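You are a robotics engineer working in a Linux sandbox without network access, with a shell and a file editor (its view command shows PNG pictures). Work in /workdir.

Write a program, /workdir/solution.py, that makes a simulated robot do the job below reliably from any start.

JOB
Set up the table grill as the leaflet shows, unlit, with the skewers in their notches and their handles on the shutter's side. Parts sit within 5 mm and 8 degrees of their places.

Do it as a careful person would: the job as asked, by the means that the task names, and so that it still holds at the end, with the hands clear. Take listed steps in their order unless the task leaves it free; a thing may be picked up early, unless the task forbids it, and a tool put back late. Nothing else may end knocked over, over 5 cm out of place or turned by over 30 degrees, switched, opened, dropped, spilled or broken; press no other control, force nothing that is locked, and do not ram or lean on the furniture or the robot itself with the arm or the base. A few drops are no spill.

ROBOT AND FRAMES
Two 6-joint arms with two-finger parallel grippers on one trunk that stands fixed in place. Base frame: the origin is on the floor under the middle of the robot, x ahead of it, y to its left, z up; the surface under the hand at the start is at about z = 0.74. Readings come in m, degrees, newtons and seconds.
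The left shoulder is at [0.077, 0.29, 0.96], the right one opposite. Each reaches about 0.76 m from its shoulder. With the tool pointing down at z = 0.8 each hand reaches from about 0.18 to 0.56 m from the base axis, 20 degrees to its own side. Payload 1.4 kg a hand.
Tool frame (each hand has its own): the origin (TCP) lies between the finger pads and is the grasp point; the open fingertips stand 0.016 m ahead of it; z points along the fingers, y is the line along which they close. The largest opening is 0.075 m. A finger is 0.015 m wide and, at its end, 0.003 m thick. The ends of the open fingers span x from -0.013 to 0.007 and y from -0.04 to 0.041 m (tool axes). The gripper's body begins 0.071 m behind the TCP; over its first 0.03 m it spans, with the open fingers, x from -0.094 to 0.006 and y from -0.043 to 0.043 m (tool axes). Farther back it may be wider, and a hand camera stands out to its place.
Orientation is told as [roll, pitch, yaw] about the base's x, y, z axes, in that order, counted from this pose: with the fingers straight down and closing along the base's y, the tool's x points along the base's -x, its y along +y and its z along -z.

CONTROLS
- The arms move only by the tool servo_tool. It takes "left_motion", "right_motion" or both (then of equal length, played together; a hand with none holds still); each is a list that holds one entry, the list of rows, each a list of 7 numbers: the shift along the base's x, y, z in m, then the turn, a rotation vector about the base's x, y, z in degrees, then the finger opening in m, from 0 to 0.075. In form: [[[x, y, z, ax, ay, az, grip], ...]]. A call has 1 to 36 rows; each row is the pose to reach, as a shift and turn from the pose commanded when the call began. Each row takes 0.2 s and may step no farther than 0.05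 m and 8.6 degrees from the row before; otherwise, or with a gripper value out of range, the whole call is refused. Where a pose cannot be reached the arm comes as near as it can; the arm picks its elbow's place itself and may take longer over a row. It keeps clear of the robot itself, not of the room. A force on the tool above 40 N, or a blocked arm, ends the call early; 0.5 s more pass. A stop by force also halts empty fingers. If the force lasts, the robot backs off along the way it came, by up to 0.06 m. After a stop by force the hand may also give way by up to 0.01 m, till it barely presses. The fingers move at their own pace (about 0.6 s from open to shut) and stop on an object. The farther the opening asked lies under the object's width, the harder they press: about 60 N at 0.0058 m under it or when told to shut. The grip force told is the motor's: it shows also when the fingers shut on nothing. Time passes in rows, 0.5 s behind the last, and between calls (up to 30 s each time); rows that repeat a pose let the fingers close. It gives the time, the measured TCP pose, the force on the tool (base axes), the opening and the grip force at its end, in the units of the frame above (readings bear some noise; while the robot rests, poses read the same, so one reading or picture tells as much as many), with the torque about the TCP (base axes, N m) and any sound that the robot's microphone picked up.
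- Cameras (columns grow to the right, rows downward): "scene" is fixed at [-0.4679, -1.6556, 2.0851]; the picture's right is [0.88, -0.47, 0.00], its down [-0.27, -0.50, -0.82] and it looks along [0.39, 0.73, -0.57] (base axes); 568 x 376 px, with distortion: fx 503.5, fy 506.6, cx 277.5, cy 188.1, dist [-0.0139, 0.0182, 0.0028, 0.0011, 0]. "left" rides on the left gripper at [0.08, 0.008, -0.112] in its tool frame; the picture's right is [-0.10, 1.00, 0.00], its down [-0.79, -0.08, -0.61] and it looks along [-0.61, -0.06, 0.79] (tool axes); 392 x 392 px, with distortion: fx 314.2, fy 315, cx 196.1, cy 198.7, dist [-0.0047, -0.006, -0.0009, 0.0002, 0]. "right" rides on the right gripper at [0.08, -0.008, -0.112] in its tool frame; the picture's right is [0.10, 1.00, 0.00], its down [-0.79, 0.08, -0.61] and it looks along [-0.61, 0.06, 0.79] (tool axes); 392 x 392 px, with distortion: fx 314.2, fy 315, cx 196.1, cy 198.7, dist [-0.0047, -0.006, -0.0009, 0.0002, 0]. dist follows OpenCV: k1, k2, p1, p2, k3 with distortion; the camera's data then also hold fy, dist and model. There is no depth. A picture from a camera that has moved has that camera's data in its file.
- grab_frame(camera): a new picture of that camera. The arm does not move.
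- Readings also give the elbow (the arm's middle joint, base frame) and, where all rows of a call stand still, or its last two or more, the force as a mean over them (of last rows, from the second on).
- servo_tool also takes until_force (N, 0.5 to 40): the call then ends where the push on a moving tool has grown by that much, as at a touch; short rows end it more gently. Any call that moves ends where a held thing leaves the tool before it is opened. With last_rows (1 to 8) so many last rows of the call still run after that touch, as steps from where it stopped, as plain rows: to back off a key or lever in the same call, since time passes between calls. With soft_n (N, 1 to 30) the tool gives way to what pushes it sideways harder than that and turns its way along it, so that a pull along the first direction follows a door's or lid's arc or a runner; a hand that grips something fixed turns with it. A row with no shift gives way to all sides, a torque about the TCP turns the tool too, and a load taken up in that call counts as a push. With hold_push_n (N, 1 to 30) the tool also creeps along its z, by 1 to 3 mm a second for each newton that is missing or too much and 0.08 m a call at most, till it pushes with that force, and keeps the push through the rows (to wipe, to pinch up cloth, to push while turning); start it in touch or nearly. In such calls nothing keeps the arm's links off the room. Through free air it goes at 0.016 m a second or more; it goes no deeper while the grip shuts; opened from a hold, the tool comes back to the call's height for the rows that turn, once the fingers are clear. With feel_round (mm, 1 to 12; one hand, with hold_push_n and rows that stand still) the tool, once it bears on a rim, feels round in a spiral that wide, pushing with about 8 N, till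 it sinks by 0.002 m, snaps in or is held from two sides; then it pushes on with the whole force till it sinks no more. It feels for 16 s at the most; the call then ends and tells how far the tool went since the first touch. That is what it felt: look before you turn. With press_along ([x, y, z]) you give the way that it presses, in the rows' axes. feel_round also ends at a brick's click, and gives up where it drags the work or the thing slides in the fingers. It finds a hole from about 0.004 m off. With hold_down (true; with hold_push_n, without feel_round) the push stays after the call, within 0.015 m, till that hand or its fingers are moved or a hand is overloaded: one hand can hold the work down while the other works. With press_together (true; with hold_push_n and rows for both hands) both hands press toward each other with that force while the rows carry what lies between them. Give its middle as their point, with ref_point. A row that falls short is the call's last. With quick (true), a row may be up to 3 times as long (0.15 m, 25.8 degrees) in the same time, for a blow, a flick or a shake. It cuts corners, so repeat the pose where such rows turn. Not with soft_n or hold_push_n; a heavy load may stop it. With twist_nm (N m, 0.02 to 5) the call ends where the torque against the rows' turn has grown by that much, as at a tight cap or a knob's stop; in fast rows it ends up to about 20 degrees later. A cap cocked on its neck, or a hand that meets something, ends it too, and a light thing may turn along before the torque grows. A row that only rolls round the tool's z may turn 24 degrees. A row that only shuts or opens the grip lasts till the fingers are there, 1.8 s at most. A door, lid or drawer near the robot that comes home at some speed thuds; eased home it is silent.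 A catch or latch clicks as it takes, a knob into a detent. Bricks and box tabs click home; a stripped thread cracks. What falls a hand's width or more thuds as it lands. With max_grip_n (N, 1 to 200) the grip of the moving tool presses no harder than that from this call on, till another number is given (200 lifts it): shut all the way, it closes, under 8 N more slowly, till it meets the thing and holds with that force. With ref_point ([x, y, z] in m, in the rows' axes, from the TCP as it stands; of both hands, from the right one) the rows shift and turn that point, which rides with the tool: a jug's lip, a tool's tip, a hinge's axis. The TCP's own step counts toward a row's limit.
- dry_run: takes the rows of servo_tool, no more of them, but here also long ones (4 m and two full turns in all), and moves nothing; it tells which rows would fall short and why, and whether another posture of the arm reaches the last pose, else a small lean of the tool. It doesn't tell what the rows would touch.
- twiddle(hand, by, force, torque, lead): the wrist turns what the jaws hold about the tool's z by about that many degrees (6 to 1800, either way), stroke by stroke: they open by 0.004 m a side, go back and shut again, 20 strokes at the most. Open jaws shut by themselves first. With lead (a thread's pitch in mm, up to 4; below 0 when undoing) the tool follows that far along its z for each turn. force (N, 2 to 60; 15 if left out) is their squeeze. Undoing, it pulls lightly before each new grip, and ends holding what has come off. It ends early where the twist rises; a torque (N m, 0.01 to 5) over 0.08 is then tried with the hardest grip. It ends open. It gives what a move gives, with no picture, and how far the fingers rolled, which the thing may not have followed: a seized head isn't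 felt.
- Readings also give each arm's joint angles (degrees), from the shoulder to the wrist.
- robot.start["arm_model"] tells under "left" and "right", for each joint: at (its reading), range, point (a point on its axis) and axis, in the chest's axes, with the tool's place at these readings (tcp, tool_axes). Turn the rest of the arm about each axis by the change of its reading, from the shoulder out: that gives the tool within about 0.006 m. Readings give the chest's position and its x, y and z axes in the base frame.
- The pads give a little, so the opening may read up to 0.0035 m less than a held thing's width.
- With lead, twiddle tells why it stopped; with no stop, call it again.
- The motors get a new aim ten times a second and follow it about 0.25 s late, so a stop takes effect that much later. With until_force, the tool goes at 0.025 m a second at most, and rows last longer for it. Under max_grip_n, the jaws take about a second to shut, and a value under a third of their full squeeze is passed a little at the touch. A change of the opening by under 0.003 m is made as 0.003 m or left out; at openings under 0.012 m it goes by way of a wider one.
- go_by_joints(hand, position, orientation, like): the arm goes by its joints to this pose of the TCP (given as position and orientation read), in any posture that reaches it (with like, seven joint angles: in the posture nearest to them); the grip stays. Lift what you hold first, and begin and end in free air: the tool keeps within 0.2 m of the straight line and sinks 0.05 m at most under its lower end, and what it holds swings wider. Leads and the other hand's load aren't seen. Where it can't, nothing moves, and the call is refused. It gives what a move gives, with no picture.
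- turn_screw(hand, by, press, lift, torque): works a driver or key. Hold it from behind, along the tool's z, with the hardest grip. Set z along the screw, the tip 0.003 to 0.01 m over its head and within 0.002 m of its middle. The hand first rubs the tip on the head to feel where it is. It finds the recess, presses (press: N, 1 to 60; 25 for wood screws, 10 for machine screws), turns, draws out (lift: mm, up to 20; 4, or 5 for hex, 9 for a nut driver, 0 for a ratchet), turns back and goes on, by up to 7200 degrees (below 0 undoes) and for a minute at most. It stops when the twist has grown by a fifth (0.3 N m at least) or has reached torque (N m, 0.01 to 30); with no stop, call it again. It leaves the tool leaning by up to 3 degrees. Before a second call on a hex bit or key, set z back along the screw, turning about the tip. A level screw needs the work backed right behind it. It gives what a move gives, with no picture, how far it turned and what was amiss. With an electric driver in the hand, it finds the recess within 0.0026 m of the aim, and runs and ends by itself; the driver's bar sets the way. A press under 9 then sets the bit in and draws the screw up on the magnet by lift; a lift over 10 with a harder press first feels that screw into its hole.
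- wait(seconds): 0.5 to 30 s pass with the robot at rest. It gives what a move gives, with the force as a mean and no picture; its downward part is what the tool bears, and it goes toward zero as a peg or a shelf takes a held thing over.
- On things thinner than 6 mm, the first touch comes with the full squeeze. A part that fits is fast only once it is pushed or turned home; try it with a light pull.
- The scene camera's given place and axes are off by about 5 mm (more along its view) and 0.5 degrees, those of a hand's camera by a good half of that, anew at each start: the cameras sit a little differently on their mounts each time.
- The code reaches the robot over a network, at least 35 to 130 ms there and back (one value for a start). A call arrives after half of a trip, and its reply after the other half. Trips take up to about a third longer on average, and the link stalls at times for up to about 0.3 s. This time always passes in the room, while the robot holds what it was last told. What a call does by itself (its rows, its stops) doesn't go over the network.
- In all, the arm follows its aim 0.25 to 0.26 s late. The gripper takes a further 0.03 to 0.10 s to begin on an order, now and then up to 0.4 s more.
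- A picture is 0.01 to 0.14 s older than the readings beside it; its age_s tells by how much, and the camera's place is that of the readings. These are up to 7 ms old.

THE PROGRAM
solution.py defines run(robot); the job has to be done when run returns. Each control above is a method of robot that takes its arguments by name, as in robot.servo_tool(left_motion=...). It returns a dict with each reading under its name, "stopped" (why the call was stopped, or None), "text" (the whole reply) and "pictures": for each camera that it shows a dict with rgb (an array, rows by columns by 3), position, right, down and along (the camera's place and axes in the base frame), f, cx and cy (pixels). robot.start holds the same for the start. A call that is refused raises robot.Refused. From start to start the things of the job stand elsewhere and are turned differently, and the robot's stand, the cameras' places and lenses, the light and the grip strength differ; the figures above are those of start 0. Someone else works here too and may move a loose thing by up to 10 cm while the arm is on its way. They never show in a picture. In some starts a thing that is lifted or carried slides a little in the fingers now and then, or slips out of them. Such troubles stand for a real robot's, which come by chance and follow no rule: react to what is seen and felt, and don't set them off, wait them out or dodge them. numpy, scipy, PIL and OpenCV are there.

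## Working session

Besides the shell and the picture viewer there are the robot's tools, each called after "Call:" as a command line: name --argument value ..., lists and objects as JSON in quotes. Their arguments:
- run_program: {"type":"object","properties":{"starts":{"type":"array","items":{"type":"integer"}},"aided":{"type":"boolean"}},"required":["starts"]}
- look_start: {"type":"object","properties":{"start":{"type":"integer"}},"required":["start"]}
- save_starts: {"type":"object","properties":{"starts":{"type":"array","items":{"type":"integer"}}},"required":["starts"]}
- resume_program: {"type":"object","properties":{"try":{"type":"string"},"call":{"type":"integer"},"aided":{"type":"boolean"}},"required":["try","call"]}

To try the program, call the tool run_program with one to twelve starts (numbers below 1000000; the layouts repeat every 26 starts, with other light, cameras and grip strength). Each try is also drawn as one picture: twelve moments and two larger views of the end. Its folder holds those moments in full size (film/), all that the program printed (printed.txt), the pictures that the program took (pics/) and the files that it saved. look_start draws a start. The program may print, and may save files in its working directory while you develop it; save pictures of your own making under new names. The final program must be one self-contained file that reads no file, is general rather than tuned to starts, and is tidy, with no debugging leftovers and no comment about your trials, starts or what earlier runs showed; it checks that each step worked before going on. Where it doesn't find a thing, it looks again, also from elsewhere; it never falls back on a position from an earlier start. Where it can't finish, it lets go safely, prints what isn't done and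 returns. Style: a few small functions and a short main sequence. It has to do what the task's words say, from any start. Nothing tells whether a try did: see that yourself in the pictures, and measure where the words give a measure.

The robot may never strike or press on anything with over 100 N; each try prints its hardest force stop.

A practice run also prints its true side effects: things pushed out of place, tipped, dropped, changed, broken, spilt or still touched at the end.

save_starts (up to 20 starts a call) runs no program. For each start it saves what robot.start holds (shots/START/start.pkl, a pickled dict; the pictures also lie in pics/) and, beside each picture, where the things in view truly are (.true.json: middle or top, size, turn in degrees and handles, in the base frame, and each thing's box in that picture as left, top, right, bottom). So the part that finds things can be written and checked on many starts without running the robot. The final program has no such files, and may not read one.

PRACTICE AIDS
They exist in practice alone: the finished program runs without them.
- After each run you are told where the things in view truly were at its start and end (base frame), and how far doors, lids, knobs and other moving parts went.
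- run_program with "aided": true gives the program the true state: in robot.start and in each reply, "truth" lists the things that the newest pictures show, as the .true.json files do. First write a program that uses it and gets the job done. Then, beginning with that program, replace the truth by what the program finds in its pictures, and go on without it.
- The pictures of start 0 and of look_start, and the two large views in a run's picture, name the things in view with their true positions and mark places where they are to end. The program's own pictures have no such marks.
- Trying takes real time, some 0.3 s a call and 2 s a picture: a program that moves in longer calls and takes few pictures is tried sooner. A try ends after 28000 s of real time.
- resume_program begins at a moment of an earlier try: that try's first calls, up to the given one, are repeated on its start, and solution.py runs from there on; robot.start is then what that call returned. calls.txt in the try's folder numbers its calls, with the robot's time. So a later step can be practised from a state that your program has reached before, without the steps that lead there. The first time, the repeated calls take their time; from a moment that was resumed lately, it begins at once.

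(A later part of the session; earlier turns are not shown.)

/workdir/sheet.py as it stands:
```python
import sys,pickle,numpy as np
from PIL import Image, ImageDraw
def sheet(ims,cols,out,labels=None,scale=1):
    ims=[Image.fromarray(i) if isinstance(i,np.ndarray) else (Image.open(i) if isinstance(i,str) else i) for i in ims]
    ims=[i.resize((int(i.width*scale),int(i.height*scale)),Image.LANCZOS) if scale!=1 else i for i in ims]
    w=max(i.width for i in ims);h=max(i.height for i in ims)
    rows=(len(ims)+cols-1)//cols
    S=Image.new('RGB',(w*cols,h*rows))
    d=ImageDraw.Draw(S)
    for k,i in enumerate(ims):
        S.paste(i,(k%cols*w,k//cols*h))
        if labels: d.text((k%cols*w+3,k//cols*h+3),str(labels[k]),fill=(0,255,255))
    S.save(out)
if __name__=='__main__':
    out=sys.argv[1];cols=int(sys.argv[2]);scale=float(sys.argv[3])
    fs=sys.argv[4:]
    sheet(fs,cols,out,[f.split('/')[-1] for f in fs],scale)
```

Call:
run_program --starts '[19]' --aided true

```text
start 19: the program ran to its end; ended at 59 s after 61 calls; force stops 0; side effects: none; picture: runs/006_start19/film.png
truly, at the start (base frame, m): ash pan middle [0.569, -0.15, 0.752], turned 91.0 degrees; fire grate middle [0.281, -0.107, 0.752], turned -98.0 degrees; fire grate middle [0.46, -0.098, 0.752], turned -88.0 degrees; charcoal stick middle [0.299, -0.228, 0.751], turned 135.0 degrees; charcoal stick middle [0.42, -0.222, 0.751], turned -28.0 degrees; charcoal stick middle [0.333, 0.202, 0.751], turned -87.0 degrees; charcoal stick middle [0.356, 0.022, 0.751], turned -84.0 degrees; vent shutter middle [0.251, 0.405, 0.766], turned -87.0 degrees; skewer rail middle [0.234, 0.175, 0.752], turned 78.0 degrees; skewer rail middle [0.296, 0.113, 0.752], turned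 -90.0 degrees; chicken skewer middle [0.342, 0.412, 0.754], turned -3.0 degrees; leek skewer middle [0.581, 0.17, 0.75], turned -8.0 degrees; chicken skewer middle [0.39, 0.41, 0.754], turned -3.0 degrees; leek skewer middle [0.475, 0.427, 0.754], turned -159.0 degrees; chicken skewer middle [0.615, 0.352, 0.75], turned -180.0 degrees; clay table grill middle [0.46, 0.113, 0.79], turned -90.0 degrees
truly, at the end (base frame, m): ash pan middle [0.569, -0.15, 0.752], turned 91.0 degrees; fire grate middle [0.281, -0.107, 0.752], turned -98.0 degrees; fire grate middle [0.46, -0.098, 0.752], turned -88.0 degrees; charcoal stick middle [0.299, -0.228, 0.751], turned 135.0 degrees; charcoal stick middle [0.42, -0.222, 0.751], turned -28.0 degrees; charcoal stick middle [0.333, 0.202, 0.751], turned -87.0 degrees; charcoal stick middle [0.356, 0.022, 0.751], turned -84.0 degrees; vent shutter middle [0.251, 0.405, 0.766], turned -87.0 degrees; skewer rail middle [0.234, 0.175, 0.752], turned 78.0 degrees; skewer rail middle [0.296, 0.113, 0.752], turned -90.0 degrees; leek skewer middle [0.475, 0.427, 0.754], turned -159.0 degrees; chicken skewer middle [0.615, 0.352, 0.75], turned -180.0 degrees; clay table grill middle [0.46, 0.113, 0.79], turned -90.0 degrees; drilled slat middle [0.312, -0.379, 0.75], turned 0.0 degrees; drilled slat middle [0.368, -0.379, 0.75], turned 0.0 degrees; drilled slat middle [0.256, -0.379, 0.75], turned 0.0 degrees
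rr [14.6 23.1 12.6] [-0.3 -6.  -0.5] F [-3.8  0.8 -2.4] w 0.075 None 22.9 
right cmd [ 0.33 -0.25  1.03] err [-0.1  1.   0.3] [ 0.5 -0.4 -0.3] F [-3.4 -0.7 -2. ] w 0.075 None 24.8 
right cmd [ 0.3867 -0.0688  1.1026] err [ 0.2 -1.8 -2.2] [-0.6  0.4  0. ] F [-1.3 -0.2 -2. ] w 0.075 None 27.6 
left cmd [0.4003 0.1235 1.    ] err [ 9.6 16.3  7.9] [-0.8 -4.8  7.8] F [ 1.8 -0.4  1.5] w 0.075 None 28.4 
left cmd [0.4085 0.1364 1.    ] err [-2.4  4.1  4.4] [-1.8 -3.5 39.5] F [-4.2  1.9 -1.9] w 0.075 None 29.7 
left cmd [0.4235 0.1397 1.    ] err [-9.8  8.7 -2.4] [-0.7 -1.2 24.8] F [ 2.6 -0.1  1.2] w 0.075 None 32.2 
left cmd [0.4036 0.1085 1.    ] err [-15.9  23.7  -3.1] [  0.2  -1.1 -52.3] F [-1.7  0.1 -0.4] w 0.075 None 34.8 
left cmd [0.4165 0.1003 1.    ] err [-1.4  0.9 -0.5] [0.  0.1 0.1] F [-0.9 -1.  -0.7] w 0.075 None 38.5 
left cmd [0.4165 0.1003 1.    ] err [ 0.9 -0.5  1.1] [-0.1 -0.2  0.2] F [-0.3 -0.2  0.7] w 0.0199 None 39.9 
left cmd [0.4003 0.1235 1.    ] err [  5.2 -23.1   0.1] [-0.6 -0.4 66.4] F [ 3.2 -2.3  1.9] w 0.0199 None 41.5 
right cmd [ 0.33 -0.25  1.03] err [-2.9  2.   2.6] [ 0.5 -0.5  0.9] F [0.9 0.5 0.1] w 0.075 None 44.4 
left cmd [0.33  0.113 0.95 ] err [-0.  -0.4 -3.1] [-0.1  0.3 -0.3] F [ 2.3 -2.2  0.4] w 0.0748 None 47.2 
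left cmd [0.33   0.1126 0.9469] err [-0.1  0.1 -0.2] [0. 0. 0.] F [ 1.5 -1.7  0.2] w 0.0748 None 48.1 
left cmd [0.3299 0.1127 0.9467] err [0.2 0.4 0.1] [ 0.2 -0.1  0.1] F [ 2.1 -1.1  0.6] w 0.0598 None 49.2 
left cmd [0.3301 0.1131 0.9468] err [ 0.8 -0.1  1. ] [-0.1 -0.1  0.1] F [-1.7  2.  -0.2] w 0.0448 None 50.3 
left cmd [0.3309 0.113  0.9478] err [0.3 0.3 0. ] [ 0.1 -0.1  0.1] F [ 0.7 -2.2  0.5] w 0.0298 None 51.4 
left cmd [0.3312 0.1133 0.9478] err [ 0.1  0.  -0.1] [ 0.   0.1 -0. ] F [ 0.2  0.  -0.1] w 0.0148 None 52.5 
left cmd [0.3313 0.1133 0.9477] err [-1.1 -0.2 -0.1] [ 0.1 -0.  -0.4] F [ 0.   1.  -1.1] w 0.0 None 53.6 
left cmd [0.36  0.113 0.815] err [1.6 1.7 2.2] [-0.1 -0.2  0.4] F [-0.7 -0.8  1.5] w 0.0 None 55.1 
left cmd [0.4   0.113 0.815] err [-14.5   1.   -7.9] [ 0.9  3.2 -1. ] F [-6.4  1.3  0. ] w 0.0 None 57.7 
[{'name': 'clay table grill', 'centre': [0.46, 0.113, 0.79], 'size': [0.26, 0.143, 0.1], 'yaw': -90.0, 'tilt': 0, 'foot_top_z': [0.74, 0.84]}]
left cmd [0.34  0.113 0.85 ] err [15.4 -4.2  6.1] [-1.2 -3.   0.2] F [ 1.8 -2.3 -1.4] w 0.0 None 58.8 
[{'name': 'clay table grill', 'centre': [0.46, 0.113, 0.79], 'size': [0.26, 0.143, 0.1], 'yaw': -90.0, 'tilt': 0, 'foot_top_z': [0.74, 0.84]}]
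```

```bash
cd /workdir; head -28 runs/006_start19/printed.txt | cut -c1-220; python3 -c "
from sheet import *
L=pickle.load(open('runs/006_start19/log.pkl','rb'))
A=[l for l in L if l['tag']=='leaf']
sheet([Image.fromarray(l['pic']['rgb']).crop((70,0,330,220)).rotate(180) for l in A],4,'view/a.png',range(20),1.9)
A=[l for l in L if l['tag']!='leaf']
sheet([Image.fromarray(l['pic']['rgb']).rotate(180*(l['tag']=='grip')).point(lambda x:255*(x/255)**.7) for l in A],5,'view/b.png',range(20),1)
"
```

```text
right cmd [ 0.3  -0.35  1.  ] err [ 1.2 -0.2  0.2] [-0.1  0.3 -0.1] F [3.  0.  0.2] w 0.075 None 2.0 
left cmd [0.45 0.3  1.05] err [-0.3 -0.8 -3.8] [-0.1  0.3  0.6] F [3.6 0.1 2.4] w 0.075 None 3.6 
left cmd [0.6945 0.3462 1.0073] err [0.7 3.7 2.3] [ 0.2 -0.1  0. ] F [ 0.3 -0.2 -0.2] w 0.075 None 5.8 
0.22 55
left cmd [0.6945 0.2362 1.0073] err [ 3.2 -4.8 -2.5] [ 0.1  0.3 -1.1] F [ 8.2 -0.5  0.7] w 0.075 None 7.3 
0.22 55
left cmd [0.6901 0.326  0.9326] err [-1.5  1.4  6. ] [ 0.2 -1.   0.2] F [4.8 1.5 0.8] w 0.075 None 8.8 
0.185 45
left cmd [0.6951 0.306  0.9412] err [ 0.4  1.8 -1. ] [ 0.   0.1 -0.1] F [-3.  -0.9 -1.5] w 0.075 None 9.8 
0.185 45
left cmd [0.6901 0.216  0.9326] err [-2.7 -1.7 -4.3] [ 0.   1.  -0.1] F [ 8.1 -1.7  1.7] w 0.075 None 11.3 
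0.185 45
left cmd [0.6867 0.12   0.9294] err [-1.   2.8  1.9] [ 0.1 -0.1  0.3] F [ 4.4 -1.3  0.5] w 0.075 None 12.6 
0.185 50
left cmd [0.667  0.1362 1.014 ] err [ 2.1 -1.3 -1.1] [-0.4 -0.4  0.9] F [ 7.8 -2.4  0.8] w 0.075 None 14.0 
0.25 55
left cmd [0.6315 0.0684 0.8605] err [2.8 0.5 6.6] [-0.1  0.1 -0.7] F [ 1.3 -0.3  1.2] w 0.075 None 15.7 
0.2 45
left cmd [0.6315 0.0484 0.8605] err [-2.  -1.  -2.4] [-0.1  0.  -0.1] F [-4.8  2.9 -0.4] w 0.075 None 16.6 
0.2 45
left cmd [0.6501 0.086  0.8633] err [ 0.4 -2.   0.6] [ 0.1 -0.6  0.6] F [-5.4  1.9 -0.5] w 0.075 None 17.7 
0.185 45
left cmd [0.6509 0.27   0.8584] err [ 0.6  0.1 -4.7] [-0.   0.2  0.1] F [ 5.9 -0.2 -0.4] w 0.075 None 19.4 
0.185 38
left cmd [0.45 0.2  1.05] err [-2.8 -2.4  4.9] [-0.6  0.1 -0.5] F [ 3.6 -0.8  1.9] w 0.075 None 21.7 
left cmd [0.4  0.12 1.  ] err [14.6 23.1 12.6] [-0.3 -6.  -0.5] F [-3.8  0.8 -2.4] w 0.075 None 22.9 
right cmd [ 0.33 -0.25  1.03] err [-0.1  1.   0.3] [ 0.5 -0.4 -0.3] F [-3.4 -0.7 -2. ] w 0.075 None 24.8 
right cmd [ 0.3867 -0.0688  1.1026] err [ 0.2 -1.8 -2.2] [-0.6  0.4  0. ] F [-1.3 -0.2 -2. ] w 0.075 None 27.6 
```

View /workdir/view/a.png

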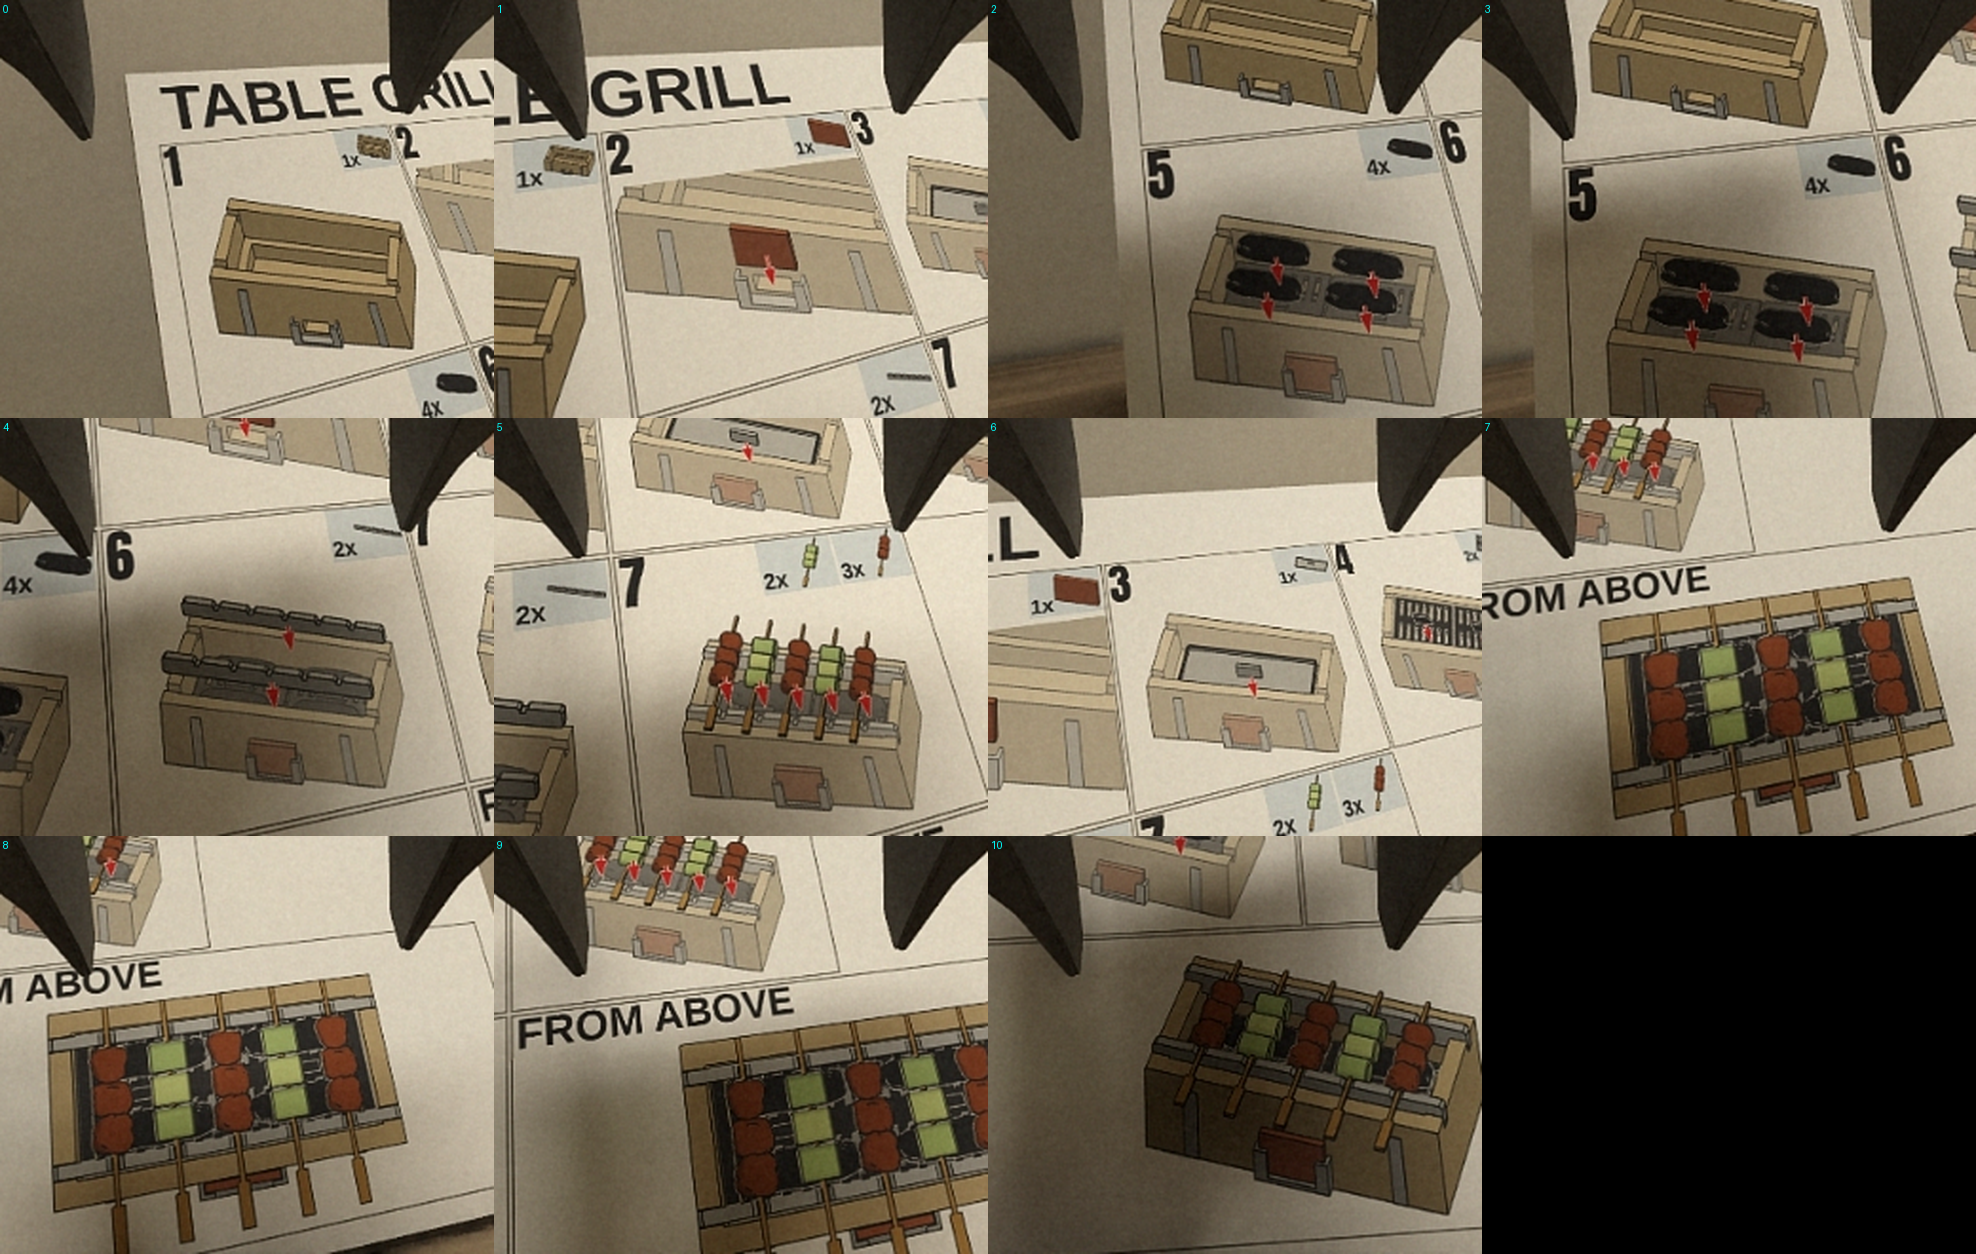

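View /workdir/view/b.png

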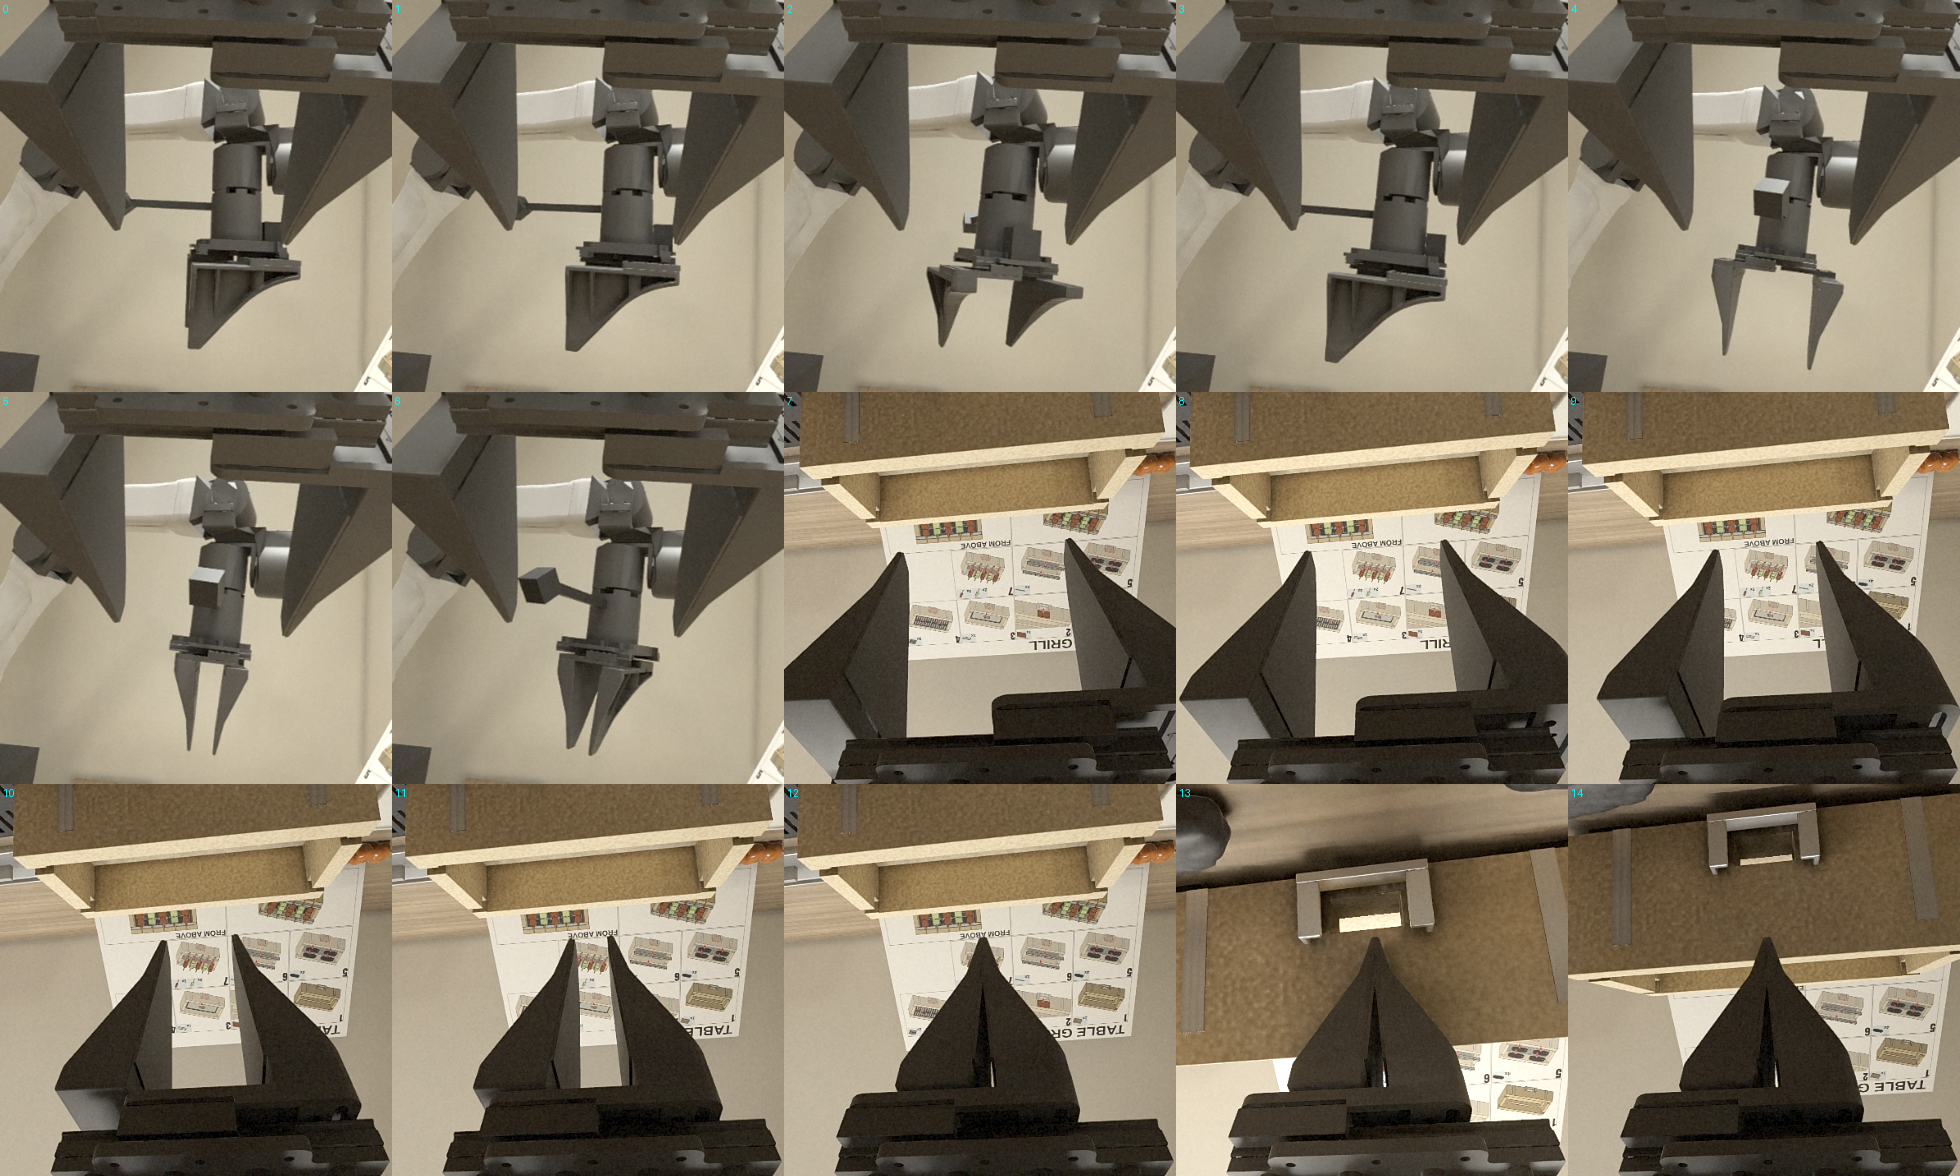

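```bash
cd /workdir; ls; ls runs; cat kin.py; cat lib0.py
```

```text
cam.py
e1.py
e2.py
e3.py
g1.py
g2.pkl
g2.py
g3.pkl
g3.py
g4.pkl
g4.py
kin.py
l1.py
lib0.py
p1.py
p2.pkl
p2.py
pg.py
pics
runs
sheet.py
shots
solution.py
start0
truth.py
view
002_start1
004_start1
005_start19
006_start19
import numpy as np
from scipy.spatial.transform import Rotation as Rot
R0=np.diag([-1.,1,-1])
def ori(r=0,p=0,y=0): return Rot.from_euler('xyz',[r,p,y],degrees=True).as_matrix()@R0
def rv(v): return Rot.from_rotvec(v).as_matrix()
UP,FORE,BEND,LINK,TZ,TX=0.264,0.25224,np.radians(13.76),0.0739,0.1663,0.0441
def fk(side,q,full=False):
    """q: 6 joint angles in radians (canonical: azimuth ccw, shoulder, elbow, wrist pitch, wrist side, roll)"""
    s=1 if side=='left' else -1
    p=np.array([0.06,0.3*s,0.96]);R=rv([0,0,q[0]]);pts=[p];ax=[R[:,2]]
    p=p+R@[0.02,0,0];R=R@rv([0,q[1],0]);pts.append(p);ax.append(R[:,1])
    p=p+R@[0,0,UP];R=R@rv([0,q[2],0]);pts.append(p);ax.append(R[:,1])
    p=p+R@[-0.06,0,0.245];R=R@rv([0,q[3],0]);pts.append(p);ax.append(R[:,1])
    p=p+R@[0,0,LINK];R=R@rv([q[4],0,0]);pts.append(p);ax.append(R[:,0])
    R=R@rv([0,0,q[5]]);pts.append(p);ax.append(R[:,2])
    p=p+R@[TX,0,TZ]
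    return (p,R,np.array(pts),np.array(ax)) if full else (p,R)
LO=np.radians([-140,-88,2,-88,-88,-118]);HI=np.radians([140,118,175,88,88,118])
def ik(side,p,R):
    s=1 if side=='left' else -1
    W=p-R@[TX,0,TZ]-[0.06,0.3*s,0.96]
    a=np.arctan2(W[1],W[0]);M=rv([0,0,-a])@R
    pitch=np.arctan2(M[0,2],M[2,2])%(2*np.pi);q4=-np.arcsin(M[1,2]);q5=np.arctan2(M[1,0],M[1,1])
    r=np.hypot(W[0],W[1])-0.02-LINK*np.sin(pitch);h=W[2]-LINK*np.cos(pitch)
    d=np.hypot(r,h);c=(d*d-UP**2-FORE**2)/(2*UP*FORE)
    if abs(c)>1:return None
    e=np.arccos(c);q1=np.arctan2(r,h)-np.arctan2(FORE*np.sin(e),UP+FORE*c)
    return np.array([a,q1,e+BEND,pitch-q1-e-BEND,q4,q5])
def ok(side,p,R,m=3):
    q=ik(side,np.array(p,float),R)
    return q is not None and (q>LO+np.radians(m)).all() and (q<HI-np.radians(m)).all() and q[2]>BEND+np.radians(12)
import numpy as np
from scipy.spatial.transform import Rotation as Rot
R0=np.diag([-1.,1,-1])
def ori(r=0,p=0,y=0): return Rot.from_euler('xyz',[r,p,y],degrees=True).as_matrix()@R0
def rv(v): return Rot.from_rotvec(v).as_matrix()
UP,FORE,BEND,LINK,TZ,TX=0.264,0.25224,np.radians(13.76),0.0739,0.1663,0.0441
def fk(side,q,full=False):
    """q: 6 joint angles in radians (canonical: azimuth ccw, shoulder, elbow, wrist pitch, wrist side, roll)"""
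    s=1 if side=='left' else -1
    p=np.array([0.06,0.3*s,0.96]);R=rv([0,0,q[0]]);pts=[p];ax=[R[:,2]]
    p=p+R@[0.02,0,0];R=R@rv([0,q[1],0]);pts.append(p);ax.append(R[:,1])
    p=p+R@[0,0,UP];R=R@rv([0,q[2],0]);pts.append(p);ax.append(R[:,1])
    p=p+R@[-0.06,0,0.245];R=R@rv([0,q[3],0]);pts.append(p);ax.append(R[:,1])
    p=p+R@[0,0,LINK];R=R@rv([q[4],0,0]);pts.append(p);ax.append(R[:,0])
    R=R@rv([0,0,q[5]]);pts.append(p);ax.append(R[:,2])
    p=p+R@[TX,0,TZ]
    return (p,R,np.array(pts),np.array(ax)) if full else (p,R)
LO=np.radians([-140,-88,2,-88,-88,-118]);HI=np.radians([140,118,175,88,88,118])
def ik(side,p,R):
    s=1 if side=='left' else -1
    W=p-R@[TX,0,TZ]-[0.06,0.3*s,0.96]
    a=np.arctan2(W[1],W[0]);M=rv([0,0,-a])@R
    pitch=np.arctan2(M[0,2],M[2,2])%(2*np.pi);q4=-np.arcsin(M[1,2]);q5=np.arctan2(M[1,0],M[1,1])
    r=np.hypot(W[0],W[1])-0.02-LINK*np.sin(pitch);h=W[2]-LINK*np.cos(pitch)
    d=np.hypot(r,h);c=(d*d-UP**2-FORE**2)/(2*UP*FORE)
    if abs(c)>1:return None
    e=np.arccos(c);q1=np.arctan2(r,h)-np.arctan2(FORE*np.sin(e),UP+FORE*c)
    return np.array([a,q1,e+BEND,pitch-q1-e-BEND,q4,q5])
def ok(side,p,R,m=3):
    q=ik(side,np.array(p,float),R)
    return q is not None and (q>LO+np.radians(m)).all() and (q<HI-np.radians(m)).all() and q[2]>BEND+np.radians(12)
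import pickle
class Arm:
    def __init__(s,robot,side,log):
        s.robot,s.side,s.log=robot,side,log
        s.read(robot.start);s.grip=0.075
    def read(s,r):
        s.r=r
        s.p=np.array(r[s.side+'_position']);s.R=ori(*r[s.side+'_orientation'])
        s.F=np.array(r[s.side+'_force']);s.w=r[s.side+'_gripper_width']
    def play(s,poses,**kw):
        rows=[[*map(float,p-s.p),*map(float,Rot.from_matrix(R@s.R.T).as_rotvec(degrees=True)),float(s.grip)] for p,R in poses]
        r=s.robot.servo_tool(**{s.side+'_motion':[rows]},**kw)
        s.read(r);p,R=poses[-1]
        print(s.side,'cmd',p.round(4),'err',((s.p-p)*1000).round(1),Rot.from_matrix(s.R@R.T).as_rotvec(degrees=True).round(1),'F',s.F,'w',s.w,r['stopped'],r['clock'],r['text'][:r['text'].find('clock')].strip())
        return r
    def line(s,p=None,R=None,grip=None,step=0.04,turn=7,hold=0,**kw):
        p=s.p if p is None else np.array(p,float);R=s.R if R is None else R
        if grip is not None:s.grip=grip
        d=p-s.p;w=Rot.from_matrix(R@s.R.T).as_rotvec()
        n=int(max(1,np.ceil(np.linalg.norm(d)/step),np.ceil(np.degrees(np.linalg.norm(w))/turn)))
        return s.play([(s.p+d*k/n,rv(w*k/n)@s.R) for k in list(range(1,n+1))+[n]*hold],**kw)
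    def go(s,p,R,grip=None):
        if grip is not None:s.grip=grip
        a=ik(s.side,s.p,s.R);b=ik(s.side,np.array(p,float),R)
        for n in range(1,60):
            P=[fk(s.side,a+(b-a)*k/n) for k in range(n+1)]
            if all(np.linalg.norm(u[0]-v[0])<0.04 and Rot.from_matrix(u[1]@v[1].T).magnitude()<0.13 for u,v in zip(P,P[1:])):break
        P=P[1:]
        while P:
            r=s.play(P[:30]);P=P[30:]
        return r
    def look(s,tag=''):
        r=s.robot.grab_frame(camera=s.side)
        s.log.append(dict(tag=tag,side=s.side,read={k:v for k,v in s.r.items() if k not in('text','pictures','truth')},pic=r['pictures'][s.side],truth=r.get('truth')))
        return r
def view(side,X,dist,yaw,tilt,roll=0):
    R=rv([0,0,np.radians(yaw)])@rv([0,-np.radians(tilt),0])@rv([np.radians(roll),0,0])@R0
    d=np.array([-np.sin(np.radians(22)),0,np.cos(np.radians(22))])
    return np.array(X)-R@(d*dist+[0.08,0,-0.112]),R
```

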